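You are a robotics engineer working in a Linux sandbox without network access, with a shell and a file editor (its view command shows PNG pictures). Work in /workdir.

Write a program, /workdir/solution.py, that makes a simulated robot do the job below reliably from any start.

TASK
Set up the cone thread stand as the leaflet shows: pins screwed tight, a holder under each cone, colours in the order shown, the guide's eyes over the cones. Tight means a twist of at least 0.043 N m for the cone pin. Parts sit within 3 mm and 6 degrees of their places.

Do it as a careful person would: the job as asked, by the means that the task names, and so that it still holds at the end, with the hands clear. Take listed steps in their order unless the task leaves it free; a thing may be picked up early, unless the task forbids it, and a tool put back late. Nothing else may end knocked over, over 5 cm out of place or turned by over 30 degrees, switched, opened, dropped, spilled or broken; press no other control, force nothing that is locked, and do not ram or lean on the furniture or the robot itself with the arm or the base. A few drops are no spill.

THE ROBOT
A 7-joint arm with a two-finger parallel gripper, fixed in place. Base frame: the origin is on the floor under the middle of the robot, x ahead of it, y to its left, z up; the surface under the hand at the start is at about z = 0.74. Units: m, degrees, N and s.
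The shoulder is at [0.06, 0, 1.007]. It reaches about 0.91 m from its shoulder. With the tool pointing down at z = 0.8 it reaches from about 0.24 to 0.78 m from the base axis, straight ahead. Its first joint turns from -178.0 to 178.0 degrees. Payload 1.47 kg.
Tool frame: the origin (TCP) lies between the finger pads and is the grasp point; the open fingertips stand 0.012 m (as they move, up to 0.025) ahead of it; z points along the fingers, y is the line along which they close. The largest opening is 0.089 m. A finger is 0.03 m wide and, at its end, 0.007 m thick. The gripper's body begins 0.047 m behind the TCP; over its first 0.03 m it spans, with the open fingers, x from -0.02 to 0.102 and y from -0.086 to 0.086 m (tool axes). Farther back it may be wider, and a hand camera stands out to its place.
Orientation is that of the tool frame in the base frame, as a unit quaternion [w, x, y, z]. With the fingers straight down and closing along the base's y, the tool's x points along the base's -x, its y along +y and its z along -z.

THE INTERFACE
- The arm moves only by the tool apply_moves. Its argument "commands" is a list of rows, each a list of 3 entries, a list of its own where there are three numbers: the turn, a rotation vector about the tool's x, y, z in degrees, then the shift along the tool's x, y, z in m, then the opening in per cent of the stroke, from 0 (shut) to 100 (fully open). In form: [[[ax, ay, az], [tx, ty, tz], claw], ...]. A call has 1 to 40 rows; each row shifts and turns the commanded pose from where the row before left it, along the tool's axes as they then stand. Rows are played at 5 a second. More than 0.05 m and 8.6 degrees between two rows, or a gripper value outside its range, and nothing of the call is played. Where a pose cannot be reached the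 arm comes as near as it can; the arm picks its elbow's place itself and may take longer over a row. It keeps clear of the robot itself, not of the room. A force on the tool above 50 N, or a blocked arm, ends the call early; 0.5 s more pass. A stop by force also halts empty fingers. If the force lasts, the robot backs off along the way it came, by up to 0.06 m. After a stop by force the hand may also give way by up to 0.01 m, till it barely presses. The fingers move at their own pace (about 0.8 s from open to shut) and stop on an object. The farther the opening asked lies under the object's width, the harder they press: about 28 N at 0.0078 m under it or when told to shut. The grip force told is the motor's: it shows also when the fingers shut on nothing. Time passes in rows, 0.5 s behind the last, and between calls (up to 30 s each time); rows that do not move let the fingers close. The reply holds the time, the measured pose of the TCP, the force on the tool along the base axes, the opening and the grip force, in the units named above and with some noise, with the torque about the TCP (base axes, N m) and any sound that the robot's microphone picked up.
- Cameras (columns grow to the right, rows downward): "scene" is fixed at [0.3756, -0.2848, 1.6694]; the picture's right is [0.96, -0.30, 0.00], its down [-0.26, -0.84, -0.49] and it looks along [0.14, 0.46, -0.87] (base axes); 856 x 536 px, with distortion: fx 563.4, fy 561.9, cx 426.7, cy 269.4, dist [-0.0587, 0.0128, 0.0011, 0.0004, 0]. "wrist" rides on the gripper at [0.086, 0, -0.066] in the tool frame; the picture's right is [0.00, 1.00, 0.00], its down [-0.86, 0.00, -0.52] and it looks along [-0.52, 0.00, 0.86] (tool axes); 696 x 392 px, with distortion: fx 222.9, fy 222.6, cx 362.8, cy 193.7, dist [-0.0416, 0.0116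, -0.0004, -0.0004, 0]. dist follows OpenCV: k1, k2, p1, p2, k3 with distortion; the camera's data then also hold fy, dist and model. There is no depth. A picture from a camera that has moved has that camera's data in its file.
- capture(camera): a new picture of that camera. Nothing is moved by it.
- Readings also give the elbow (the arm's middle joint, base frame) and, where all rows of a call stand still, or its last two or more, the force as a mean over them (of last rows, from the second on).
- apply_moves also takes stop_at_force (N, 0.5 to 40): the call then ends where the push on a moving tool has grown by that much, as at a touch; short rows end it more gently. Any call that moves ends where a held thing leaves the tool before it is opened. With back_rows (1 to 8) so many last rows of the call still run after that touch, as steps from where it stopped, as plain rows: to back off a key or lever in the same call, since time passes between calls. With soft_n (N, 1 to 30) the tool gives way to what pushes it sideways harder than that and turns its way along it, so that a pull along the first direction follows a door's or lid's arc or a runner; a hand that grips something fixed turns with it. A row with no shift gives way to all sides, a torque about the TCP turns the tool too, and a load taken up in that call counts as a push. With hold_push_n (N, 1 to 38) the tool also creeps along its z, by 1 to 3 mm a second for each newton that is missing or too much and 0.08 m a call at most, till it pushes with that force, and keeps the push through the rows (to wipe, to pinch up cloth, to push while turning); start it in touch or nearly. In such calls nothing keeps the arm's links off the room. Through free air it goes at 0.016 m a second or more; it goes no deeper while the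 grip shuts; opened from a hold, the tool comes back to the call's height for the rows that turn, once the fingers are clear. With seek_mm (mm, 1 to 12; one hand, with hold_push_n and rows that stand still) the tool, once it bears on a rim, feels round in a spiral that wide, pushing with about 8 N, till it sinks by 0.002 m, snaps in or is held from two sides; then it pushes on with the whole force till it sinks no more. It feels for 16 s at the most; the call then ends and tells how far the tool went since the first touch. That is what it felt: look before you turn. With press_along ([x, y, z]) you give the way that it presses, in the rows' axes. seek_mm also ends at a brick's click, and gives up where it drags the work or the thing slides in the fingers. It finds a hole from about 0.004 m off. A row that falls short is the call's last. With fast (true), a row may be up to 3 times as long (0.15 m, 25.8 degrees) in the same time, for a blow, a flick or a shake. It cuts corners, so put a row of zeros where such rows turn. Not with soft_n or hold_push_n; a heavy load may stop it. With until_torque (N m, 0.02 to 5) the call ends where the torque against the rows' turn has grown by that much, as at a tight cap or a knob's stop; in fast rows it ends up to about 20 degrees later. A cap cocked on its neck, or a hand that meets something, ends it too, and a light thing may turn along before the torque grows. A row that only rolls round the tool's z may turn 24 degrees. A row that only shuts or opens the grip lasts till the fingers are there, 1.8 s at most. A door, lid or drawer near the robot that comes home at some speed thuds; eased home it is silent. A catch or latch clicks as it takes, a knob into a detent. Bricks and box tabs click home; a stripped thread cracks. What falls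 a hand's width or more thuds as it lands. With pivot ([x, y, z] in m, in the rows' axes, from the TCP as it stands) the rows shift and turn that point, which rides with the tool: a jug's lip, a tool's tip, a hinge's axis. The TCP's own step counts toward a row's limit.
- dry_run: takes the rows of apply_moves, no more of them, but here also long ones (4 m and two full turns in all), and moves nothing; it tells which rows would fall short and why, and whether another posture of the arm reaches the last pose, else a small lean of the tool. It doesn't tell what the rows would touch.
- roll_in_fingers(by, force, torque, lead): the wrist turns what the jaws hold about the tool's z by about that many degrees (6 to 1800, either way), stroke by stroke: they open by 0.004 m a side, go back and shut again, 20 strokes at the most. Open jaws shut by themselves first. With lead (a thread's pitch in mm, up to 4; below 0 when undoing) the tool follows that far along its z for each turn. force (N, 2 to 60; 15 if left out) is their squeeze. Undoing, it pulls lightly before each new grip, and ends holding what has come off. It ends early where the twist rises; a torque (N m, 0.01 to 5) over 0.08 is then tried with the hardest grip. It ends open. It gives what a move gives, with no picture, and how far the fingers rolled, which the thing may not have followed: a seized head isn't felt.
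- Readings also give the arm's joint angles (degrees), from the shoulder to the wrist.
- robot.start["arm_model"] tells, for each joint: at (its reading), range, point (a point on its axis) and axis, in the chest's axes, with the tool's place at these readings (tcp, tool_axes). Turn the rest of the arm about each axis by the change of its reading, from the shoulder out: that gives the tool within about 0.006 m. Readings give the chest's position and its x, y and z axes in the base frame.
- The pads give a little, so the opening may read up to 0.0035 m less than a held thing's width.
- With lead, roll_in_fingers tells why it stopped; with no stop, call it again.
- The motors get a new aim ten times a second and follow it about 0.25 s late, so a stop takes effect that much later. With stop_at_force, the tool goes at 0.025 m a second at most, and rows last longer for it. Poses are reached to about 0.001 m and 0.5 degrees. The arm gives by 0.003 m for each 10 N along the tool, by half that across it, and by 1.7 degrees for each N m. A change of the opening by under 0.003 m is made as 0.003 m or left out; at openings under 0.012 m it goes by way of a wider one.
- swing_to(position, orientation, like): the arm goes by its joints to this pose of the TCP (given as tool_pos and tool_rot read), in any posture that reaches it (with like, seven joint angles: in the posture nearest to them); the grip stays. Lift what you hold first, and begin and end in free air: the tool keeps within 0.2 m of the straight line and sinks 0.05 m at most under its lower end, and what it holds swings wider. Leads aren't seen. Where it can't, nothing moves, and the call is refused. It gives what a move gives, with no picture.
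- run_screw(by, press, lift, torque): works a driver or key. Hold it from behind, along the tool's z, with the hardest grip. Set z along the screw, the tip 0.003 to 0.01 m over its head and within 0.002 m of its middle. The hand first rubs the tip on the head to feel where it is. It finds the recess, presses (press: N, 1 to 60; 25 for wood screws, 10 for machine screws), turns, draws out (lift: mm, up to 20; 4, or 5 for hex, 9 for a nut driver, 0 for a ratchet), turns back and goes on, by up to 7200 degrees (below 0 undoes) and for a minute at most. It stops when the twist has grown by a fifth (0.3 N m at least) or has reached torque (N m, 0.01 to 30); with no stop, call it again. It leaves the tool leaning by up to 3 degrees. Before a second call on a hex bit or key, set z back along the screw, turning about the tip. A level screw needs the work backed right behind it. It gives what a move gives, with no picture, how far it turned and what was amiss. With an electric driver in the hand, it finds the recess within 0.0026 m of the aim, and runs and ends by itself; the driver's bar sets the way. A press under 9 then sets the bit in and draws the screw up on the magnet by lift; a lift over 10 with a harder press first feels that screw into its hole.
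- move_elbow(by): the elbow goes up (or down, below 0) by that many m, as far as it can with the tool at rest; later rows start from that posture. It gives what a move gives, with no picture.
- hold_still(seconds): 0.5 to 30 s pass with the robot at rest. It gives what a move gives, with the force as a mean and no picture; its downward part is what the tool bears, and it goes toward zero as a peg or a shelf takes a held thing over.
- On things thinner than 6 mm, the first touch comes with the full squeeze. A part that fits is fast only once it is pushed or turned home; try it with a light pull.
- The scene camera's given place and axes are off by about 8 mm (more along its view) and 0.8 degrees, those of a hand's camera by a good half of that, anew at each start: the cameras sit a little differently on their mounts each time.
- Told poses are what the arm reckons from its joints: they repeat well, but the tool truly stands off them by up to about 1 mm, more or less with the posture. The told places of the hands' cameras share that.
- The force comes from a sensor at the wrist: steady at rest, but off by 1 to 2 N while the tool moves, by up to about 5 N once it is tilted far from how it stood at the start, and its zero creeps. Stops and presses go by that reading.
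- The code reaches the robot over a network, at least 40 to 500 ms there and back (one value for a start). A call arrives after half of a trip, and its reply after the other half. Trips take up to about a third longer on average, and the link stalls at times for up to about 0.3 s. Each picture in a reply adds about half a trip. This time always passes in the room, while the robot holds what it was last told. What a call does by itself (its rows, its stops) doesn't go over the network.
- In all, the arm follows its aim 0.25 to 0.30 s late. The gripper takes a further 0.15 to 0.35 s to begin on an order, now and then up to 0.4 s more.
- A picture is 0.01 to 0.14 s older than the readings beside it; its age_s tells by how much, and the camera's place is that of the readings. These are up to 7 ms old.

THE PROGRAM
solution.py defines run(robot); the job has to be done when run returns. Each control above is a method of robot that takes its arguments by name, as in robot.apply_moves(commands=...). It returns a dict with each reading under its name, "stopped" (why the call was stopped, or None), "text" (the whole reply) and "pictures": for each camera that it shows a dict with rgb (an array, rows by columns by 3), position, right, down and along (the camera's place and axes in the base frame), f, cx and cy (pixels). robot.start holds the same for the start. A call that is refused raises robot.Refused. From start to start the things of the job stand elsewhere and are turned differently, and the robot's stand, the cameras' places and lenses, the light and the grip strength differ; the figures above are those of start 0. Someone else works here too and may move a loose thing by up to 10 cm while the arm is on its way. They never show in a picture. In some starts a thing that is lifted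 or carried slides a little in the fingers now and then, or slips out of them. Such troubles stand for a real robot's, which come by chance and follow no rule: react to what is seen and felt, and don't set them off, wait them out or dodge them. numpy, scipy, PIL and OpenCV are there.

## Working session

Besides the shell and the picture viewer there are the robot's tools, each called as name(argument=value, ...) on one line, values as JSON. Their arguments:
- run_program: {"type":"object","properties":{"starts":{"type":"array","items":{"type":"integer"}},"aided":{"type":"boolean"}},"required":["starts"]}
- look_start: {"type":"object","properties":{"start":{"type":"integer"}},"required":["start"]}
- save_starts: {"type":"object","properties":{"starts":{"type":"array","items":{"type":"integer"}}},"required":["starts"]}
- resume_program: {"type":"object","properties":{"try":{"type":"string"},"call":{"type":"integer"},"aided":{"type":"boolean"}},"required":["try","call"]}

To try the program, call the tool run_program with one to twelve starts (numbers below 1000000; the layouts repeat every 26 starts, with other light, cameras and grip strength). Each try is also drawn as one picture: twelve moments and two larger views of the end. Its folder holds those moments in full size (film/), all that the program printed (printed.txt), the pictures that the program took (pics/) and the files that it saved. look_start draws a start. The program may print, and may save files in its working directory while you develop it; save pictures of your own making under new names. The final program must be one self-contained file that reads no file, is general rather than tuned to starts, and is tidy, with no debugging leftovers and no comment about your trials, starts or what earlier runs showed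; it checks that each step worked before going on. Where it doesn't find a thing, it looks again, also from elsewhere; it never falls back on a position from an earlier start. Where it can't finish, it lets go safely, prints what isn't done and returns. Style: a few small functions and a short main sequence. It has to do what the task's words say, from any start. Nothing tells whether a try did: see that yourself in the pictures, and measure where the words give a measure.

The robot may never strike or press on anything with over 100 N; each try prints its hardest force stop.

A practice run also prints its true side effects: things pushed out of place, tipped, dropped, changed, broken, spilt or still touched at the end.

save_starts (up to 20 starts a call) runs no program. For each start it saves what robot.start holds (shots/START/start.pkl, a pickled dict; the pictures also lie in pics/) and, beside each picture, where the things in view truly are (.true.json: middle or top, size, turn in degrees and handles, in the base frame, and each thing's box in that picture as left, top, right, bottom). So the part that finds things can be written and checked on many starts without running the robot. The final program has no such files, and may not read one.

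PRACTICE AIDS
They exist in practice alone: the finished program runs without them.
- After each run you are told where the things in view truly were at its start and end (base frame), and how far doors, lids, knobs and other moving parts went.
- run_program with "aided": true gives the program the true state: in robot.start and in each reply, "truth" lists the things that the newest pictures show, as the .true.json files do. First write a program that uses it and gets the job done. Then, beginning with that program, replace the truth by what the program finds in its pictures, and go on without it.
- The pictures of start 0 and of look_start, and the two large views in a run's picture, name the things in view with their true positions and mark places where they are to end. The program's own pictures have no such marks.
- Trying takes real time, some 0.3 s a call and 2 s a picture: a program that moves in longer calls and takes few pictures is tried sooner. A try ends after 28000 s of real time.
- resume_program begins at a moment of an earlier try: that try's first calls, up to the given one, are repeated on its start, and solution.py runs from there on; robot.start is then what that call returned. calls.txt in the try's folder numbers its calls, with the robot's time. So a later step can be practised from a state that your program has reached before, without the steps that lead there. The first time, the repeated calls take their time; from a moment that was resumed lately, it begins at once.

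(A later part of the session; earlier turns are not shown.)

```bash
cd /workdir && cat -n src/p4*
```

```text
     1	
     2	
     3	# ---------------------------------------------------------------- choosing grips
     4	
     5	TILTS = (0, 15, 30, 45, 60, -15, -30)
     6	RISE = 0.055                                        # how far over a grip the hand stops and looks
     7	ROOM = 0.028                                        # how much wider than a part the fingers open
     8	LEANS = {PIN: (90, 0), MAST: (90, 0), HOLDER: (0, 106), CONE: (0, 95), GUIDE: (0,)}     # how parts rest, best first
     9	THREAD = 0.006                                      # how far a pin is screwed down
    10	TIGHT = 0.043                                       # N m
    11	
    12	
    13	@dataclass
    14	class Grip:
    15	    turn: float = 0.0                               # of the hand about the part's axis
    16	    tilt: float = 0.0
    17	    opening: float = STROKE
    18	    skew: float = 0.0                               # the closing fingers turn a square part straight by this
    19	    cost: float = np.inf
    20	
    21	
    22	def grip_pose(part, grip):
    23	    """The tool pose that takes the part, with the fingertips just clear of what it rests on."""
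    24	    kind, across = part.kind, (part.pose @ frame(yaw=grip.turn))[:3, 1]
    25	    tool = hand((0, 0, 0), bearing(np.cross(across, UP)) + grip.skew, grip.tilt)
    26	    level = kind.grip_level + abs(part.pose[:3, 2] @ tool[:3, :3]) @ [0.015, 0, PAD]
    27	    tool = shifted(tool, apply(part.pose, UP * level)) @ frame(UP * (PAD - finger_reach(kind.width)))
    28	    return shifted(tool, UP * max(0.0, part.cloud[:, 2].min() + 0.002 - lowest_point(tool, kind.width)))
    29	
    30	
    31	def gripped(part, grip, tool):
    32	    """The part in the tool frame, once the closing fingers have squared and centred it."""
    33	    pose, level = inv(tool) @ part.pose, part.kind.grip_level
    34	    centre, axis, across = apply(pose, UP * level) * [1, 0, 1], unit(pose[:3, 2] * [1, 0, 1]), [0, -1, 0]
    35	    pose[:3] = np.c_[np.cross(across, axis), across, axis, centre - level * axis]
    36	    return replace(part, pose=pose @ frame(yaw=-grip.turn * (part.kind is GUIDE)))
    37	
    38	
    39	def awkwardness(tilt):
    40	    return (tilt / (35 if tilt > 0 else 22)) ** 2 if -62 < tilt < 80 else np.inf
    41	
    42	
    43	def grips(part):
    44	    """The ways to take the part with a level closing line, the plainest first."""
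    45	    kind, slack = part.kind, int(part.kind is GUIDE)
    46	    turns = [turn for turn in range(0, 360, min(kind.symmetry, 90))
    47	             if abs((part.pose @ frame(yaw=turn))[2, 1]) < 0.01 + 0.35 * slack]
    48	    ways = product(turns, TILTS, (ROOM, 0.012), (0, -10, 10)[:1 + 2 * slack])
    49	    return sorted((Grip(turn, tilt, kind.width + room, skew, awkwardness(tilt) + 0.3 * abs(skew) + 6 * (room < ROOM))
    50	                   for turn, tilt, room, skew in ways), key=lambda grip: grip.cost)
    51	
    52	
    53	def placings(load, opening, place, room):
    54	    """For each of the place's goals, how awkward it is to set the load down there."""
    55	    tools = [goal @ inv(load.pose) for goal in place.goals]
    56	    costs = [awkwardness(tilt_of(tool)) for tool in tools]
    57	    return [cost + room.strain(tool, place.hover, opening) if cost < np.inf else cost for cost, tool in zip(costs, tools)]
    58	
    59	
    60	def best_grip(part, place, room, limit=np.inf):
    61	    """The grip with which the part is best taken and set down at the place; its cost is infinite if none is under limit."""
    62	    best = Grip()
    63	    for grip in grips(part):
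    64	        if grip.cost + 1 > limit:
    65	            break
    66	        tool = grip_pose(part, grip)
    67	        grip.cost += room.strain(tool, RISE, grip.opening)
    68	        if grip.cost + 0.5 < limit:
    69	            load = gripped(part, grip, tool)
    70	            if min(solid.gap(load.cloud) for solid in hand_solids(0)[:2] + hand_solids(0)[-2:]) > 0.004:
    71	                grip.cost += min(placings(load, grip.opening, place, room))
    72	                best, limit = (grip, grip.cost) if grip.cost < limit else (best, limit)
    73	    return best
    74	
    75	
    76	def stopovers(part, room):
    77	    """Free places on the bare table where the part may be stood or laid, each with a cost."""
    78	    kind, taken = part.kind, KDTree(room.cloud[:, :2])
    79	    spots = np.stack(np.meshgrid(np.arange(-0.3, 0.9, 0.02), np.arange(-0.6, 0.9, 0.02), TABLE), -1).reshape(-1, 3)
    80	    spots = spots[(room.beyond(spots) < 0) & (support(spots, room.parts) == TABLE)]
    81	    merits = (np.minimum(taken.query(spots[:, :2])[0], 0.03 - room.beyond(spots)).clip(0, 0.1)
    82	              - 0.1 * norm(spots - part.middle, axis=1) - 0.2 * abs(norm((spots - SHOULDER)[:, :2], axis=1) - 0.47))
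    83	    for _ in range(5):
    84	        spot = spots[np.argmax(merits)]
    85	        merits[norm(spots - spot, axis=1) < 0.07] = -1
    86	        for (rank, lean), yaw in product(enumerate(LEANS[kind]), range(0, 360, 30)):
    87	            points = apply(frame((0, 0, 0), yaw, lean), kind.cloud)
    88	            shift = spot - [*points.mean(0)[:2], points[:, 2].min()]
    89	            if taken.query((points + shift)[:, :2])[0].min() > 0.015 and room.beyond(points + shift).max() < 0.02:
    90	                yield 50 * rank, Place(frame(shift, yaw, lean), (0, 180) if lean else (0,), depth=0.012)
    91	
    92	
    93	def next_leg(part, place, room):
    94	    """The grip and the place for the part's next move: its seat, or on the way there a place on the table."""
    95	    if part.plumb or part.kind in (PIN, MAST):
    96	        grip = best_grip(part, place, room)
    97	        if grip.cost < np.inf:
    98	            return grip, place
    99	    best, limit = None, np.inf
   100	    for cost, stop in stopovers(part, room):
   101	        grip = best_grip(part, stop, room, limit - cost - 1)
   102	        cost += grip.cost
   103	        if cost < limit:
   104	            there = replace(part, pose=stop.pose)
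   105	            onward = there.plumb or part.kind in (PIN, MAST)
   106	            cost += min(100, best_grip(there, place, room, min(100, limit - cost)).cost) if onward else 30
   107	            best, limit = ((grip, stop), cost) if cost < limit else (best, limit)
   108	    if not best:
   109	        raise Trouble(f"there is no way to take the {part}")
   110	    return best
   111	
   112	
   113	def best_stroke(pin, room):
   114	    """The grip that begins the widest stroke with which the hand can screw the pin, and that stroke's span."""
   115	    turns, strokes = azimuth(pin.position) - bearing(pin.pose[:3, 0]) + np.arange(140, -141, -10), []
   116	
   117	    def free(grip):
   118	        tool = grip_pose(pin, grip)
   119	        return min(spare_reach(tool), room.clearance(tool, grip.opening)) > 0.01
   120	
   121	    for tilt in (0, 8, 15, 22, 30):
   122	        for fits, run in groupby([Grip(turn, tilt, PIN.width + ROOM) for turn in turns], free):
   123	            run = list(run)
   124	            while fits and run and room.strain(grip_pose(pin, run[0]), RISE, run[0].opening) == np.inf:
   125	                run.pop(0)
   126	            if fits and len(run) > 3:
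   127	                strokes.append((run[0], run[0].turn - run[-1].turn))
   128	    if not strokes:
   129	        raise Trouble("there is no room to turn the pin")
   130	    return max(strokes, key=lambda stroke: stroke[1] * (1 if stroke[0].tilt else 2) - 2 * stroke[0].tilt)
   131	
   132	
   133	# ---------------------------------------------------------------- knowing where the parts are
   134	
   135	def round_shoulder(around, radius, height=0.0):
   136	    return np.r_[SHOULDER[:2] + radius * frame(yaw=around)[:2, 0], TABLE + height]
   137	
   138	
   139	class Bench:
   140	    """The arm, and what it knows of the parts."""
   141	
   142	    def __init__(self, robot):
   143	        self.arm, self.mount = Arm(robot), np.eye(4)
   144	        self.bare = np.eye(3, 2) * MM               # the corners of the table that is known to be bare
   145	        self.held = self.load = self.grip = None    # the part in the fingers, its copy in the tool frame, its grip
   146	        unknown = frame(round_shoulder(30, 0.5))
   147	        self.base, rack = Part(BASE, unknown, lost=True), Part(RACK, unknown, lost=True)
   148	        self.parts = [self.base, rack] + [Part(CONE, unknown, colour, lost=True) for colour in COLOURS]
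   149	        self.parts += [Part(kind, unknown, lost=True) for kind in (HOLDER, HOLDER, HOLDER, GUIDE)]
   150	        for kind, at in zip((PIN, PIN, PIN, MAST), RACK_PINS + [RACK_MAST]):
   151	            seat = seat_in(rack, at, kind)
   152	            self.parts.append(Part(kind, seat.goals[0], carrier=rack, seats=[seat]))
   153	
   154	    def others(self, *parts):
   155	        return [part for part in self.parts if part not in parts and not (part.carrier or part).lost]
   156	
   157	    def room(self, *without):
   158	        return Room(self.others(*without), self.bare)
   159	
   160	    def look(self):
   161	        picture = self.arm.robot.capture(camera="wrist")["pictures"]["wrist"]
   162	        return View(picture, self.arm.tool, self.arm.opening, self.mount)
   163	
   164	    def go(self, poses, step=0.045, **options):
   165	        """Goes through the poses, minding the load; returns why it was stopped, if so."""
   166	        stopped = self.arm.follow(poses, step, **options)
   167	        if self.held and ("left the tool" in (stopped or "") or self.arm.opening < self.held.kind.width - 0.007):
   168	            part = self.held
   169	            part.pose = self.arm.tool @ self.load.pose
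   170	            self.let_go()
   171	            raise Trouble(f"the {part} slipped out")
   172	        return stopped
   173	
   174	    def let_go(self):
   175	        """Opens the fingers and draws them off."""
   176	        self.held = self.load = None
   177	        self.arm.grip(self.grip.opening)
   178	        self.go([shifted(self.arm.tool, UP * RISE)])
   179	
   180	    def travel(self, tool, opening=STROKE):
   181	        """Goes to the pose; empty fingers take the opening on the way."""
   182	        arm, way = self.arm, [tool]
   183	        if not self.held:
   184	            arm.claw = 100 * opening / STROKE
   185	        if not close(arm.tool, tool, 0.012, 8):
   186	            way = self.room().route(arm.tool, tool, max(arm.opening, arm.claw / 100 * STROKE), self.load)
   187	        if self.go(way) or not close(arm.tool, tool, 0.008, 3):
   188	            raise Trouble("the hand didn't get to its place")
   189	        arm.raise_elbow()
   190	
   191	    def circle(self, spot, height=0.245):
   192	        """Four pictures from all round a spot."""
   193	        above, views = within_reach(hand([*spot[:2], TABLE + height], 0))[:3, 3], []
   194	        for turn in np.array([-135, -45, 45, 135]) * (1 if wrap(heading_of(self.arm.tool) - azimuth(above)) < 0 else -1):
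   195	            self.travel(hand(above, azimuth(above) + turn))
   196	            views.append(self.look())
   197	        return views
   198	
   199	    def survey(self):
   200	        """Finds the base, works out from it how the camera sits, and then finds the other parts."""
   201	        arm, views, slabs = self.arm, [], []
   202	        arm.follow([shifted(arm.tool, UP * max(0.0, TABLE + 0.32 - arm.tool[2, 3]))])
   203	        for radius in (0.52, 0.42, 0.6):
   204	            for around in sorted(range(-25, 90, 27), reverse=bool(azimuth(arm.tool[:3, 3]) > 30)) * (not slabs):
   205	                (self.travel if views else arm.swing)(hand(round_shoulder(around, radius, 0.32), around, 28))
   206	                views.append(self.look())
   207	            slabs = slabs or locate(SLAB, views[-5:])
   208	        if slabs:
   209	            views += self.circle(slabs[0].position)
   210	            calibrate(views[-4:], slabs[0], [], (20, 14, 10, 6, 4, 3))
   211	            self.review(views[-4:], [BASE])
   212	        if self.base.lost:
   213	            raise Trouble("the base wasn't found")
   214	        self.mount = calibrate(views, self.base, [], (6, 4, 3, 2))
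   215	        self.review(views, [RACK, CONE, HOLDER, GUIDE])
   216	        self.mount = calibrate(views, self.base, self.others(self.base), (3, 2))
   217	
   218	    def update(self, part, pose):
   219	        """Takes the part's new pose; what stands in it goes with it, and the table under it is bare."""
   220	        for other in self.parts:
   221	            if other.carrier is part:
   222	                other.pose = pose @ inv(part.pose) @ other.pose
   223	        part.pose, part.lost = pose, False
   224	        points = np.vstack([self.bare[norm(self.bare, axis=1) > 0.01], part.cloud[:, :2]])
   225	        self.bare = points[ConvexHull(points).vertices]
   226	
   227	    def review(self, views, kinds=(CONE, HOLDER, GUIDE)):
   228	        """Takes from the pictures the places of standing parts that were lost or have been moved."""
   229	        for kind in kinds:
   230	            loose = [part for part in self.parts if part.kind is kind and not part.carrier and part is not self.held]
   231	            others = self.others(*loose, *[part for part in self.parts if part.carrier in loose])
   232	            found = locate(FULL_RACK if kind is RACK else kind, views, others) if loose else []
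   233	            found = [seen for seen in found if seen.score > 0.25 and support(seen.position[None], others) == TABLE]
   234	
   235	            def shift(part, seen):
   236	                return 0.02 if part.lost else norm(part.position - seen.position)
   237	
   238	            for seen in sorted(found, key=lambda seen: min(shift(part, seen) for part in loose) >= 0.02):
   239	                part = min(loose, key=lambda part: shift(part, seen) + (part.colour != seen.colour), default=None)
   240	                if part and part.colour == seen.colour and shift(part, seen) < 0.13:
   241	                    loose.remove(part)
   242	                    self.update(part, seen.pose)
   243	
   244	    def confirm(self, part, view, slack=5):
   245	        """Takes the part's place from the picture; it is lost if the picture doesn't show it about where it should be."""
   246	        held = [replace(self.load, pose=view.tool @ self.load.pose)] if self.held else []
   247	        seen = sighted(view, part, self.others(part) + held, slack)
   248	        if seen.score < CLEAR:
   249	            part.lost = True
   250	            raise Trouble(f"the {part} isn't where it was")
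   251	        self.update(part, seen.pose)
   252	
   253	    def scan(self, part, spot):
   254	        """The lost part as it is likeliest seen from all round a spot."""
   255	        views, room = self.circle(spot, max(0.245, part.kind.height + 0.09)), self.room()
   256	        self.review(views, dict.fromkeys([BASE, RACK, CONE, HOLDER, GUIDE]))
   257	        if not part.lost or part.kind in (BASE, RACK):
   258	            return replace(part, score=float(not part.lost))
   259	        return locate_fallen(part, views, self.others(), lambda places: (6 * room.beyond(places)).clip(0, 0.5)
   260	                             + norm((places - spot)[:, :2], axis=1))
   261	
   262	    def search(self, part):
   263	        """Looks for a lost part: from here, from all round where it was last, and then all over the table."""
   264	        if part.kind.name in LOOKS:
   265	            self.review([self.look()], [part.kind])
   266	        spots = np.array([round_shoulder(*polar) for polar in product(range(-30, 100, 30), (0.4, 0.62))])
   267	        spots = sorted(spots[self.room().beyond(spots) < 0.12], key=lambda spot: norm(spot - part.middle))
   268	        best = replace(part, score=float(not part.lost))
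   269	        for spot in [part.middle] + spots:
   270	            if best.score < SURE:
   271	                found = self.scan(part, spot)
   272	                if part.lost and found.score > FAINT and norm((found.middle - spot)[:2]) > 0.12:
   273	                    found = self.scan(part, found.middle)
   274	                best = max(best, found, key=lambda fit: fit.score)
   275	        if best.score < FAINT:
   276	            raise Trouble(f"the {part} wasn't found")
   277	        self.update(part, best.pose)
   278	        for seat in part.seats:
   279	            if any(close(best.pose, goal, 0.005, 9) for goal in seat.goals):
   280	                part.pose, part.carrier = seat.goals[0], seat.carrier
   281	
   282	
   283	# ---------------------------------------------------------------- handling the parts
   284	
   285	class Fitter(Bench):
   286	    """Takes parts and seats them."""
   287	
   288	    def reach_round(self, part, grip):
   289	        """Brings the open fingers down round the part, looking at it on the way."""
   290	        planned, self.grip = grip_pose(part, grip), grip
   291	        self.travel(shifted(planned, UP * RISE), grip.opening)
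   292	        view, standing = self.look(), part.plumb and part.kind.name in LOOKS and not part.carrier
   293	        self.review([view])
   294	        if standing or part.carrier:
   295	            self.confirm(part.carrier or part, view)
   296	        tool = grip_pose(part, grip)
   297	        if not close(tool, planned, 0.01, 6) or self.room(part).clearance(tool, grip.opening, above=tool[2, 3]) < 0:
   298	            raise Trouble(f"the {part} or its neighbour has been moved")
   299	        self.go([shifted(tool, UP * (RISE - 0.005))])
   300	        self.go([tool], stop_at_force=8)
   301	        if standing:
   302	            self.confirm(part, self.look(), 2)
   303	        if not close(self.arm.tool, grip_pose(part, grip), 0.004, 4):
   304	            part.lost = not part.carrier
   305	            self.let_go()
   306	            raise Trouble(f"the fingers didn't get round the {part}")
   307	
   308	    def pinch(self, part):
   309	        """Shuts the fingers on the part."""
   310	        self.arm.grip(0)
   311	        if not -0.005 < self.arm.opening - part.kind.width < 0.016:
   312	            part.lost, part.carrier = True, None
   313	            self.let_go()
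   314	            raise Trouble(f"the fingers missed the {part}")
   315	
   316	    def take(self, part, grip):
   317	        self.reach_round(part, grip)
   318	        self.pinch(part)
   319	        self.held, self.load = part, gripped(part, grip, self.arm.tool)
   320	        part.lost, part.carrier = True, None
   321	        self.go([shifted(self.arm.tool, UP * 0.03)], 0.015)
   322	
   323	    def check_load(self, view):
   324	        """Takes from the picture how the part now sits in the fingers, where it may have slid or turned."""
   325	        held, others = replace(self.load, pose=view.tool @ self.load.pose), self.others()
   326	        pads = frame(apply(view.tool, UP * (finger_reach(view.opening) - PAD)), heading_of(view.tool))
   327	        fits = [refine([view], held, (1, 1, 0, 0, 0, 0), others, pads, reaches=(4, 3, 2, 2))]
   328	        for drop, pitch in product((0, 6, 12), (0, -6, 6)):
   329	            slid = replace(held, pose=pads @ frame(-UP * drop * MM, 0, pitch) @ inv(pads) @ held.pose)
   330	            fits.append(refine([view], slid, (3, 1, 4, 0, 4, 0), others, pads))
   331	        scores = [agreement(view, fit, others) + 0.2 * (fit is fits[0]) for fit in fits]
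   332	        if max(scores) > CLEAR + 0.2:
   333	            self.load.pose = inv(view.tool) @ fits[np.argmax(scores)].pose
   334	
   335	    def aim(self, place):
   336	        """Holds the load over the place; returns the pose in which it will stand there."""
   337	        for _ in range(5):
   338	            tools = [goal @ inv(self.load.pose) for goal in place.goals]
   339	            costs = placings(self.load, self.grip.opening, place, self.room())
   340	            best = int(np.argmin([cost - 0.3 * close(self.arm.tool, tool, 0.2, 7) for cost, tool in zip(costs, tools)]))
   341	            if costs[best] == np.inf:
   342	                break
   343	            self.travel(shifted(tools[best], UP * place.hover))
   344	            view = self.look()
   345	            self.check_load(view)
   346	            if place.carrier:
   347	                self.confirm(place.carrier, view)
   348	            if close(place.goals[best] @ inv(self.load.pose), tools[best], 0.005, 3):
   349	                return place.goals[best]
   350	        raise Trouble(f"the {self.held} couldn't be lined up")
   351	
   352	    def lower(self, tool, start):
   353	        """Lowers the load from start over the pose till it bears; returns how high over the pose the tool then is."""
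   354	        arm = self.arm
   355	        self.go([shifted(arm.tool, UP * max(0.0, tool[2, 3] + start - arm.tool[2, 3])), shifted(tool, UP * start)], 0.015)
   356	        if not self.go([shifted(tool, UP * (start - 0.003))], stop_at_force=4):
   357	            self.go([shifted(tool, -UP * 0.008)], 0.003, stop_at_force=4)
   358	        return arm.tool[2, 3] - tool[2, 3]
   359	
   360	    def seat(self, tool, place):
   361	        """Lowers the load into its seat by touch, trying round about where it bears too early."""
   362	        arm, depth, start = self.arm, place.depth, place.hover
   363	        if self.held.kind is PIN:                   # its hole is shallow, so the rim's height is felt first
   364	            beside = unit((SHOULDER - tool[:3, 3]) * [1, 1, 0]) * 0.006
   365	            tool, start = shifted(tool, UP * (self.lower(shifted(tool, beside), start) - depth)), depth + 0.007
   366	        for offset in [(0, 0, 0)] + ring(0.002, 0, 6):
   367	            if self.lower(shifted(tool, offset), start) > min(depth / 2, 0.003):
   368	                arm.play(arm.still(5), hold_push_n=8, seek_mm=2, press_along=(-UP @ arm.tool[:3, :3]).tolist())
   369	            if arm.tool[2, 3] - tool[2, 3] < depth / 2:
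   370	                return
   371	            start = arm.tool[2, 3] - tool[2, 3] + 0.007
   372	        self.go([shifted(tool, UP * place.hover)], 0.015)
   373	        raise Trouble(f"the {self.held} didn't go in")
   374	
   375	    def set_down(self, place):
   376	        """Sets the load down at the place and lets it go; it counts as lost till it is seen there."""
   377	        part, goal = self.held, self.aim(place)
   378	        if place.carrier:
   379	            self.seat(goal @ inv(self.load.pose), place)
   380	        else:
   381	            self.lower(goal @ inv(self.load.pose), place.hover)
   382	        part.pose = goal
   383	        self.let_go()
   384	        if place.carrier and (part.kind is PIN or self.sits(part)):
   385	            part.lost, part.carrier = False, place.carrier
   386	
   387	    def sits(self, part):
   388	        """Whether a picture shows the part at its place on the base."""
   389	        view = self.look()
   390	        seen = refine([view], part, (1, 1, 3, 1, 1, 2 * part.kind.square), self.others())
   391	        return agreement(view, seen, self.others()) > CLEAR and close(seen.pose, part.pose, 0.004, 5)
   392	
   393	    def put_aside(self):
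   394	        """Sets the load down on the table."""
   395	        room = self.room()
   396	        stops = [(cost + min(placings(self.load, self.grip.opening, stop, room)), stop)
   397	                 for cost, stop in stopovers(self.held, room)]
   398	        if not stops:
   399	            raise Trouble(f"there is no room for the {self.held}")
   400	        self.set_down(min(stops, key=lambda stop: stop[0])[1])
   401	
   402	    def stroke(self, pin, angle, tilt, steps=1):
   403	        """Grips the pin, turns it and goes back with the fingers open; returns the twist after each step."""
   404	        arm, twists = self.arm, []
   405	        idle = arm.twist(pin.position)
   406	        self.pinch(pin)
   407	        for _ in range(steps):
   408	            arm.wind(angle / steps, tilt)
   409	            twists.append(arm.twist(pin.position))
   410	        arm.grip(PIN.width + 0.014)
   411	        idle = (idle + arm.twist(pin.position)) / 2
   412	        arm.wind(-angle, tilt)
   413	        return np.array(twists) - idle
   414	
   415	    def screw(self, pin):
   416	        """Runs the pin down its thread, then tightens it in short strokes till the fingers slip on it."""
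   417	        grip, span = best_stroke(pin, self.room(pin))
   418	        self.reach_round(pin, grip)
   419	        start, left, firm = grip_pose(pin, grip), 360 * THREAD / PITCH - 120, []
   420	        while left > -900 and not (len(firm) > 1 and max(firm) > 1.2 * TIGHT):
   421	            if not close(self.arm.tool, start, 0.0015, 2):
   422	                self.go([start])
   423	            angle = min(span, max(left, 50))
   424	            twists = self.stroke(pin, angle, grip.tilt, 1 if left > 0 else 5)
   425	            if left <= 0 and np.median(twists) > 0.6 * TIGHT:
   426	                firm.append(max(twists))
   427	            left -= angle
   428	        self.let_go()
   429	        if left <= -900:
   430	            raise Trouble("the pin didn't get tight")
   431	        pin.pose = shifted(pin.pose, -UP * THREAD)
   432	
   433	    def advance(self, part, place):
   434	        """Does the next thing that the part needs; returns whether it is then fitted."""
   435	        for needed in (self.base, part.carrier or part):
   436	            if needed.lost and needed is not self.held:
   437	                self.search(needed)
   438	        if part.carrier is self.base:
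   439	            if part.kind is PIN:
   440	                self.screw(part)
   441	            return True
   442	        if not self.held:
   443	            grip, place = next_leg(part, place, self.room(part))
   444	            self.take(part, grip)
   445	        self.set_down(place)
   446	        return False
   447	
   448	    def fit(self, kind, at, colour=""):
   449	        """Seats a part of the kind at a place of the base, taking it up again wherever it gets to."""
   450	        place, misses = seat_in(self.base, at, kind), 0
   451	        part = min((part for part in self.parts if (part.kind, part.colour) == (kind, colour) and part.carrier is not self.base),
   452	                   key=lambda part: np.inf if (part.carrier or part).lost else best_grip(part, place, self.room(part)).cost)
   453	        part.seats.append(place)
   454	        for _ in range(14):
   455	            try:
   456	                if self.held and misses > 1:
   457	                    self.put_aside()
   458	                if self.advance(part, place):
   459	                    return
   460	            except Trouble as trouble:
   461	                print(f"Trying again, as {trouble}.")
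   462	                misses = misses + 1 if self.held else 0
   463	        raise Trouble(f"the {part} couldn't be fitted")
   464	
   465	    def withdraw(self):
   466	        """Sets down what the hand still holds, and lifts it clear."""
   467	        if self.held:
   468	            try:
   469	                self.put_aside()
   470	            except Trouble:
   471	                if self.held:
   472	                    self.go([shifted(self.arm.tool, -UP * 0.25)], stop_at_force=4)
   473	                    self.let_go()
   474	        self.go([within_reach(shifted(self.arm.tool, UP * max(0.0, TABLE + 0.3 - self.arm.tool[2, 3])))])
   475	
   476	
   477	STEPS = ([(PIN, at) for at in HOLES] + [(HOLDER, at) for at in HOLES]
   478	         + [(CONE, at, colour) for at, colour in zip(HOLES, COLOURS)] + [(MAST, SOCKET), (GUIDE, SOCKET)])
   479	
   480	
   481	def run(robot):
   482	    fitter, steps = Fitter(robot), list(STEPS)
   483	    try:
   484	        fitter.survey()
   485	        while steps:
   486	            fitter.fit(*steps[0])
   487	            steps.pop(0)
   488	    except (Trouble, robot.Refused) as trouble:
   489	        print(f"Stopped, as {trouble}. Not fitted:", ", ".join(" ".join([*colour, kind.name]) for kind, _, *colour in steps))
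   490	    fitter.withdraw()
```

```bash
cd /workdir && cat dev/hook.py dev/lib.py dev/t1.py dev/t2.py t1.sh t2.sh lg.sh; ls runs
```

```text
# DEV HOOKS
import pickle as _pk, time as _tm, traceback as _tb
np.set_printoptions(precision=1,suppress=True,linewidth=250)
_L=open('log.txt','w');_looks=[];_S={'d':0,'b':None,'n':0}
def _log(*a):
    b=_S['b'];print(f"{b.arm.state['t'] if b else 0:6.1f} #{_S['n']}"+' '*_S['d'],*a,file=_L);_L.flush()
def _ps(p): return f"{p[:3,3]*1e3} h{heading_of(p):.1f} t{tilt_of(p):.1f}"
def _pt(p): return f"{p.colour}{p.kind.name}{p.position*1e3} y{p.yaw:.1f} up{np.degrees(np.arccos(np.clip(p.pose[2,2],-1,1))):.0f}"
def _f(a): return _pt(a) if isinstance(a,Part) else _ps(a) if isinstance(a,np.ndarray) and a.shape==(4,4) else a.name if isinstance(a,Kind) else f'{a:.3f}' if isinstance(a,float) else str(a) if isinstance(a,(int,str,tuple,bool,np.bool_)) else '.'
class _R:
    def __init__(s,r): s.r=r;s.start=r.start;s.Refused=r.Refused
    def __getattr__(s,n):
        def call(**k):
            a=getattr(s.r,n)(**k);_S['n']+=1
            if n=='capture':
                b=_S['b'];_looks.append(dict(n=_S['n'],tool=b.arm.tool,opening=b.arm.opening,mount=b.mount,truth=a.get('truth'),load=b.load and (b.load.kind.name,b.load.pose.copy()),parts=[(p.kind.name,p.pose.copy(),p.colour,p.carrier and p.carrier.kind.name) for p in b.parts]))
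                _pk.dump(_looks,open('looks.pkl','wb'))
            elif 'tool_pos' in a:
                p=frame(a['tool_pos']);p[:3,:3]=Rotation.from_quat(np.roll(a['tool_rot'],-1)).as_matrix()
                o={q:v for q,v in k.items() if q in('stop_at_force','seek_mm','until_torque','by','soft_n')}
                ex={q:v for q,v in a.items() if q not in s.start and q not in('pictures','truth','text') and 'mean' not in q and 'joints allow' not in q}
                _log('  .',n[:5],len(k.get('commands',[])),o or '',_ps(p),'F',np.array(a['ft_force']),f"M{a['moment'][2]:.3f} w{a['grip_width']*1e3:.1f} g{a['finger_force']:.0f} J3 {a['joint angles'][2]:.0f} J7 {a['joint angles'][6]:.0f}",a['stopped'] or '',ex or '')
            return a
        return call
def _wrap(owner,name):
    f=owner[name] if isinstance(owner,dict) else getattr(owner,name)
    def g(*a,**k):
        if name=='search':_S.setdefault('tr',[]).append((_S['n'],'search '+a[1].kind.name))
        _log(name,*[_f(x) for x in a if not isinstance(x,(Bench,View))]);_S['d']+=1;t=_tm.process_time()
        try:
            l0=_S['b'].load and _S['b'].load.pose.copy()
            r=f(*a,**k)
            if name in('check_load',):
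                b=_S['b'];w=b.arm.tool@b.load.pose;w0=b.arm.tool@l0
                _log('-> load moved',(w[:3,3]-w0[:3,3])*1e3,f'lean {np.degrees(np.arccos(min(1,w[2,2]))):.1f} y{b.load.position[1]*1e3:.1f}',_S['ags'][-10:],[(t['centre'],t['foot_top_z'],t['tilt']) for t in _looks[-1]['truth'] or [] if norm(np.array(t['centre'][:2])-w[:2,3])<.04 and b.load.kind.name in t['name'].split()[-1] and abs(t['foot_top_z'][0]-w[2,3])<.03],'est',w[:3,3]*1e3)
            elif name=='stroke':_log('->',(r*100).round())
            elif name=='lower':_log(f'-> {r*1e3:.1f}')
            elif name=='survey':_log('-> mount',_S['b'].mount[:3,3]*1e3,*[_pt(p)+f' s{p.score:.1f}\n' for p in _S['b'].parts])
            elif name=='inspect':_log('->',r,_S['ag'],_pt(_S['ref']))
            elif name=='confirm':_log('->',r,_pt(a[1].carrier or a[1]),_S.get('ag'))
            elif r is not None:_log('->',_f(r) if not isinstance(r,(list,tuple)) else [_f(x) for x in r][:4],f'cpu{_tm.process_time()-t:.1f}')
            return r
        except Trouble as e:
            if not getattr(e,'shown',0):_log('!! TROUBLE',e);e.shown=1;_S.setdefault('tr',[]).append((_S['n'],str(e)))
            raise
        finally:_S['d']-=1
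    owner.__setitem__(name,g) if isinstance(owner,dict) else setattr(owner,name,g)
for _n in list(vars(Bench)):
    if _n[0]!='_' and callable(getattr(Bench,_n)) and _n not in('others','cloud','look','loose','update','travel','held'):_wrap(Bench,_n)
for _n in('best_grip','best_stroke'):_wrap(globals(),_n)
_ag=agreement
def agreement(*a):
    r=_ag(*a);_S['ag']=round(float(r),2);_S['ref']=a[1];_S['ags']=_S.get('ags',[])[-20:]+[_S['ag']];return r
_init=Bench.__init__
def _i(s,r): _init(s,r);_S['b']=s
Bench.__init__=_i
_run=run
def run(robot):
    t=_tm.process_time()
    try:_run(_R(robot))
    except Exception as e:
        _log(_tb.format_exc() if not isinstance(e,Trouble) else 'END '+repr(e));print('EXC',repr(e)[:100]);robot.hold_still(seconds=2);robot.capture(camera='scene');_S['b'].look()
    print('cpu',round(_tm.process_time()-t),'troubles',_S.get('tr',[]))
import sys,pickle,json,time,os
sys.path.insert(0,'/workdir');sys.path.insert(0,'/workdir/dev')
for _f in ('p1_shapes','p2_vision','p3_arm','p4_task'):
    _p=f'/workdir/src/{_f}.py'
    if os.path.exists(_p): exec(compile(open(_p).read(),_p,'exec'))
from mont import mont
np.set_printoptions(precision=3,suppress=True,linewidth=200)
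KN={'cone stand base':BASE,'cone holder':HOLDER,'thread cone':CONE,'square mast':MAST,'cone pin':PIN,'thread guide':GUIDE}
def tool_of(s):
    p=frame(s['tool_pos']);p[:3,:3]=Rotation.from_quat(np.roll(s['tool_rot'],-1)).as_matrix();return p
def true_parts(T):
    out=[]
    for t in T:
        if t['name'] in KN:
            p=frame([*t['centre'][:2],t['foot_top_z'][0]],t['yaw'])
            if t['name']=='thread guide':p=p@frame([0,.0265,0])
            out.append(Part(KN[t['name']],p))
    m=[p for p in out if p.kind is MAST];pins=[p for p in out if p.kind is PIN]
    if m and pins and m[0].position[2]<.75:
        far=max(pins,key=lambda p:norm(p.position-m[0].position))
        out.append(Part(RACK,frame([*m[0].position[:2],TABLE],bearing(m[0].position-far.position))@frame([-.07,0,0])))
    return out
def dataset(s):
    log,T=pickle.load(open(f'/workdir/runs/011_start{s}/log.pkl','rb'))
    return [(tag,View(p,tool_of(st),st['grip_width'],np.eye(4))) for tag,p,st in log],true_parts(T)
def draw(v,parts,scale=2,hand=False,crop=None,edges=False):
    im=np.ascontiguousarray((np.clip(v.rgb*200,0,255)).astype(np.uint8)[...,::-1]);im=cv2.resize(im,None,fx=scale,fy=scale,interpolation=cv2.INTER_CUBIC)
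    def dot(u,c):
        for x,y in (u+.5)*scale-.5:
            if 0<=x<im.shape[1]-1 and 0<=y<im.shape[0]-1: cv2.circle(im,(int(round(x)),int(round(y))),0 if scale<3 else 1,c,-1)
    for p in parts:
        o=[q for q in parts if q is not p]
        dot(outline(v,p,o)[1],(0,255,0))
        if edges:
            e=match_edges(v,p,o,3);dot(e[1][e[3]>.03],(0,0,255))
    if hand:
        for s in hand_solids(round(v.opening/MM))[:-2]:
            dot(v.project(apply(v.tool,s.outline(apply(inv(v.tool),v.eye),.001)[0])),(255,0,255))
    if crop is not None:
        c,h=crop;c=(v.project(np.array(c))*scale).astype(int);h=int(h*scale)
        im=cv2.copyMakeBorder(im,h,h,h,h,0);c=np.clip(c,0,[im.shape[1]-2*h,im.shape[0]-2*h]);im=im[c[1]:c[1]+2*h,c[0]:c[0]+2*h]
    return im
KINDS={k.name:k for k in (BASE,RACK,PIN,HOLDER,CONE,MAST,GUIDE)}
def loadD():
    out=[]
    for d,P in pickle.load(open('/workdir/tmp/D.pkl','rb')):
        v=View.__new__(View);v.__dict__.update(d);v.tones={t:np.pad(f,1) for t,f in tone_maps(v.rgb).items()}
        out.append((v,[Part(KINDS[k],p) for k,p in P]))
    return out
import glob
def runlooks(name):
    d=f'/workdir/runs/{name}';L=pickle.load(open(d+'/looks.pkl','rb'));F=sorted(f for f in glob.glob(d+'/pics/*_wrist.png') if not os.path.basename(f).startswith('000'))
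    F.sort(key=lambda f:int(os.path.basename(f).split('_')[0]))
    out={}
    for l,f in zip(L,F):
        pic=json.load(open(f[:-3]+'json'));pic['rgb']=cv2.imread(f)[...,::-1].copy()
        l['file']=f;l['pic']=pic;out[l['n']]=l
    return out
def view_of(l):
    v=View(l['pic'],l['tool'],l['opening'],l['mount'])
    P=[Part(KINDS[k],p.copy(),c) for k,p,c,f in l['parts']]
    for p,(k,_,_,f) in zip(P,l['parts']):
        if f:p.carrier=next(q for q in P if q.kind.name==('base' if f is True else f))
    return v,P
def mkparts(L):
    P=[Part(KINDS[k],p.copy(),c) for k,p,c,f in L]
    for p,(k,_,_,f) in zip(P,L):
        if f:p.carrier=next(q for q in P if q.kind.name==f)
    return P
def drops(run='022'):
    out=[]
    for f in sorted(glob.glob(f'/workdir/runs/{run}_start*/keep.pkl')):
        for i,k in enumerate(pickle.load(open(f,'rb'))):
            if k['truth'] and k['truth'][0]['centre'][2]>.7 and norm(np.array(k['truth'][0]['centre'][:2])-k['at'][:2])<.4:
                k['name']=f.split('start')[1].split('/')[0]+f'.{i}';out.append(k)
    return out
def views_of(k): return [View(p,t,o,k['mount']) for p,t,o in k['views']]
exec(open('/workdir/dev/lib.py').read())
l=next(iter(runlooks('018_start3').values()));CAM=inv(l['tool'])@View(l['pic'],l['tool'],0,np.eye(4)).told
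def run_views(name,n=9):
    d=f'/workdir/runs/{name}';F=sorted((f for f in glob.glob(d+'/pics/*_wrist.png') if not os.path.basename(f).startswith('000')),key=lambda f:int(os.path.basename(f).split('_')[0]))[:n]
    V=[]
    for f in F:
        pic=json.load(open(f[:-3]+'json'));pic['rgb']=cv2.imread(f)[...,::-1].copy()
        v=View(pic,np.eye(4),.0887,np.eye(4));v.tool=v.told@inv(CAM);V.append(v)
    return V
def truth_of(name):
    s=int(name.split('start')[1])%26;T={}
    for f in glob.glob(f'/workdir/shots/{s}/pics/*.true.json'):
        j=json.load(open(f));j=j if isinstance(j,list) else next(v for v in j.values() if isinstance(v,list) and v and isinstance(v[0],dict))
        for t in j:T[t['name'],tuple(t['centre'])]=t
    return true_parts(T.values())
if __name__=='__main__':
  np.set_printoptions(precision=2,suppress=True,linewidth=200)
  for name in sys.argv[1:]:
    V=run_views(name);T=truth_of(name);t=time.time()
    def err(p):
        q=min([q for q in T if q.kind.name==p.kind.name],key=lambda q:norm(q.position-p.position),default=None)
        if not q:return '?'
        e=norm(q.position-p.position);a=abs(wrap(q.yaw-p.yaw))*p.kind.square
        return ('' if e<.012 and a<8 else f'X{e*1e3:.0f}/{a:.0f}:')+f'{p.score:.2f}'+p.colour[:1]
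    B=locate(BASE,V[:5]);base=B[0];r=[f'base {err(base)}']
    calibrate(V[-4:],base,[],(20,14,10,6,4,3));calibrate(V,base,[],(4,3,2));P=[base]
    r.append(f'ag {np.mean([agreement(v,base) for v in V[5:]]):.2f} flip {np.mean([agreement(v,replace(base,pose=base.pose@frame(yaw=180))) for v in V[5:]]):.2f}')
    F=locate(FULL_RACK,V,P);r.append('rack '+' '.join(map(err,F)))
    for found in F[:1]:
        rack=Part(RACK,found.pose);P+=[rack,Part(MAST,rack.spot(RACK_MAST,4),carrier=rack)]+[Part(PIN,rack.spot(at,4),carrier=rack) for at in RACK_PINS]
    for kind,count in ((CONE,3),(HOLDER,3),(GUIDE,1)):
        F=locate(kind,V,P);P+=F[:count];r.append(kind.name+' '+' '.join(map(err,F)))
    print(name,' | '.join(r),f'{time.time()-t:.0f}s',flush=True)
exec(open('/workdir/dev/lib.py').read())
np.set_printoptions(precision=0,suppress=True,linewidth=200)
ims=[];D=sorted(drops(),key=lambda k:k['kind'])
FIRST={}
for k in drops():FIRST.setdefault(k['name'].split('.')[0],k)
for i,k in enumerate(D):
    if sys.argv[1:] and k['kind'] not in sys.argv[1:] and k['name'] not in sys.argv[1:]:continue
    V=views_of(k);c=np.array(k['truth'][0]['centre']);P=mkparts(k['parts']);kind=KINDS[k['kind']];t=time.time()
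    B=ConvexHull(np.vstack([p.cloud for p in mkparts(FIRST[k['name'].split('.')[0]]['parts'])])[:,:2]).equations
    def doubt(pl):return ((pl[:,:2]@B[:,:2].T+B[:,2]).max(1)*6).clip(0,.5)+norm((pl-k['at'])[:,:2],axis=1)
    if k['name'].startswith('11.'):
        for v in V[:1]:
            f=locate(BASE,V)
            if f:P[0].pose=f[0].pose
    f=f"tmp/fall_{k['name'].split('.')[0]}.pkl";old=pickle.load(open(f,'rb')) if os.path.exists(f) else {}
    P+=[Part(KINDS[n],p) for j,(n,p) in old.items() if j<int(k['name'].split('.')[1])]
    F=locate_fallen(Part(kind,frame(k['at']),k['colour']),V,P,doubt,[frame([*k['at'][:2],support(k['at'][None],P)[0]],k['truth'][0]['yaw']+3)]+[p.pose for p in (locate(kind,V,P) if kind in LOOKS else []) if p.colour==k['colour'] and all(norm(p.position-q.position)>.02 for q in P)])
    def e(p):return (apply(p.pose,[0,-.0265*(kind is GUIDE),kind.height/2])-c)*1e3
    def d(p):return f"{p.score:.2f} {e(p)} {np.degrees(np.arccos(p.pose[2,2])):.0f} y{bearing(p.pose[:3,2]):.0f}"
    good=F and norm(e(F[0]))<7
    print('ok ' if good else 'BAD',k['name'],k['kind'],k['truth'][0]['tilt'],'|',' | '.join(d(p) for p in distinct(F,.02,180)[:2]),f'{time.time()-t:.0f}s',flush=True)
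    if good:
        old=pickle.load(open(f,'rb')) if os.path.exists(f) else {};old[int(k['name'].split('.')[1])]=(k['kind'],F[0].pose);pickle.dump(old,open(f,'wb'))
    v=min(V,key=lambda v:norm(v.project(c)-[360,130]))
    im=np.ascontiguousarray(draw(v,F[:1],2,crop=(c,55)));cv2.putText(im,f"{k['name']} {k['kind']} {k['truth'][0]['tilt']}",(2,12),0,.45,(0,255,255));ims.append(im)
while len(ims)%6:ims.append(ims[0]*0)
cv2.imwrite(os.environ.get('OUT','tmp/a.png'),np.vstack([np.hstack(ims[i:i+6]) for i in range(0,len(ims),6)]))
export OMP_NUM_THREADS=1; (python3 dev/t1.py 013_start1 013_start10 013_start2 013_start4 013_start5 013_start6 013_start7 013_start9 017_start21 > tmp/o1.txt 2>&1 &  python3 dev/t1.py 018_start14 018_start3 021_start13 022_start11 022_start12 022_start16 022_start17 022_start8 012_start0 > tmp/o2.txt 2>&1; wait); cat tmp/o1.txt tmp/o2.txt
export OMP_NUM_THREADS=1; (OUT=tmp/a.png python3 dev/t2.py pin mast guide > tmp/o1.txt 2>&1 &  OUT=tmp/b.png python3 dev/t2.py holder cone  > tmp/o2.txt 2>&1; wait); cat tmp/o1.txt tmp/o2.txt | sed 's/\. / /g; s/  */ /g'
#!/bin/sh
# lg.sh run fromcall tocall : compact log
sed -E 's/\{"joints allow[^}]*\}//; s/stopped in row ([0-9]+): the force on the tool changed.*/FORCE@\1/; s/stopped in row ([0-9]+): the torque grew.*/TORQUE@\1/; s/ +/ /g; s/stop_at_force/saf/; s/until_torque/ut/; s/ up0//; s/\. apply/./' /workdir/runs/$1/log.txt | awk -v a=$2 -v b=$3 '{n=substr($2,2)+0; if($2 !~ /^#/) n=l; l=n; if(n>=a&&n<=b) print}' | cut -c1-${4:-190}
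002_start1
004_start0
005_start0
006_start0
007_start0
008_start0
009_start0
010_start0
011_start1
011_start14
011_start2
011_start21
011_start3
011_start9
012_start0
012_start6
013_start1
013_start10
013_start2
013_start4
013_start5
013_start6
013_start7
013_start9
014_start7
015_start7
016_start10
017_start21
018_start14
018_start3
019_start3
020_start3
021_start11
021_start12
021_start13
021_start14
021_start3
021_start8
022_start11
022_start12
022_start14
022_start16
022_start17
022_start8
```

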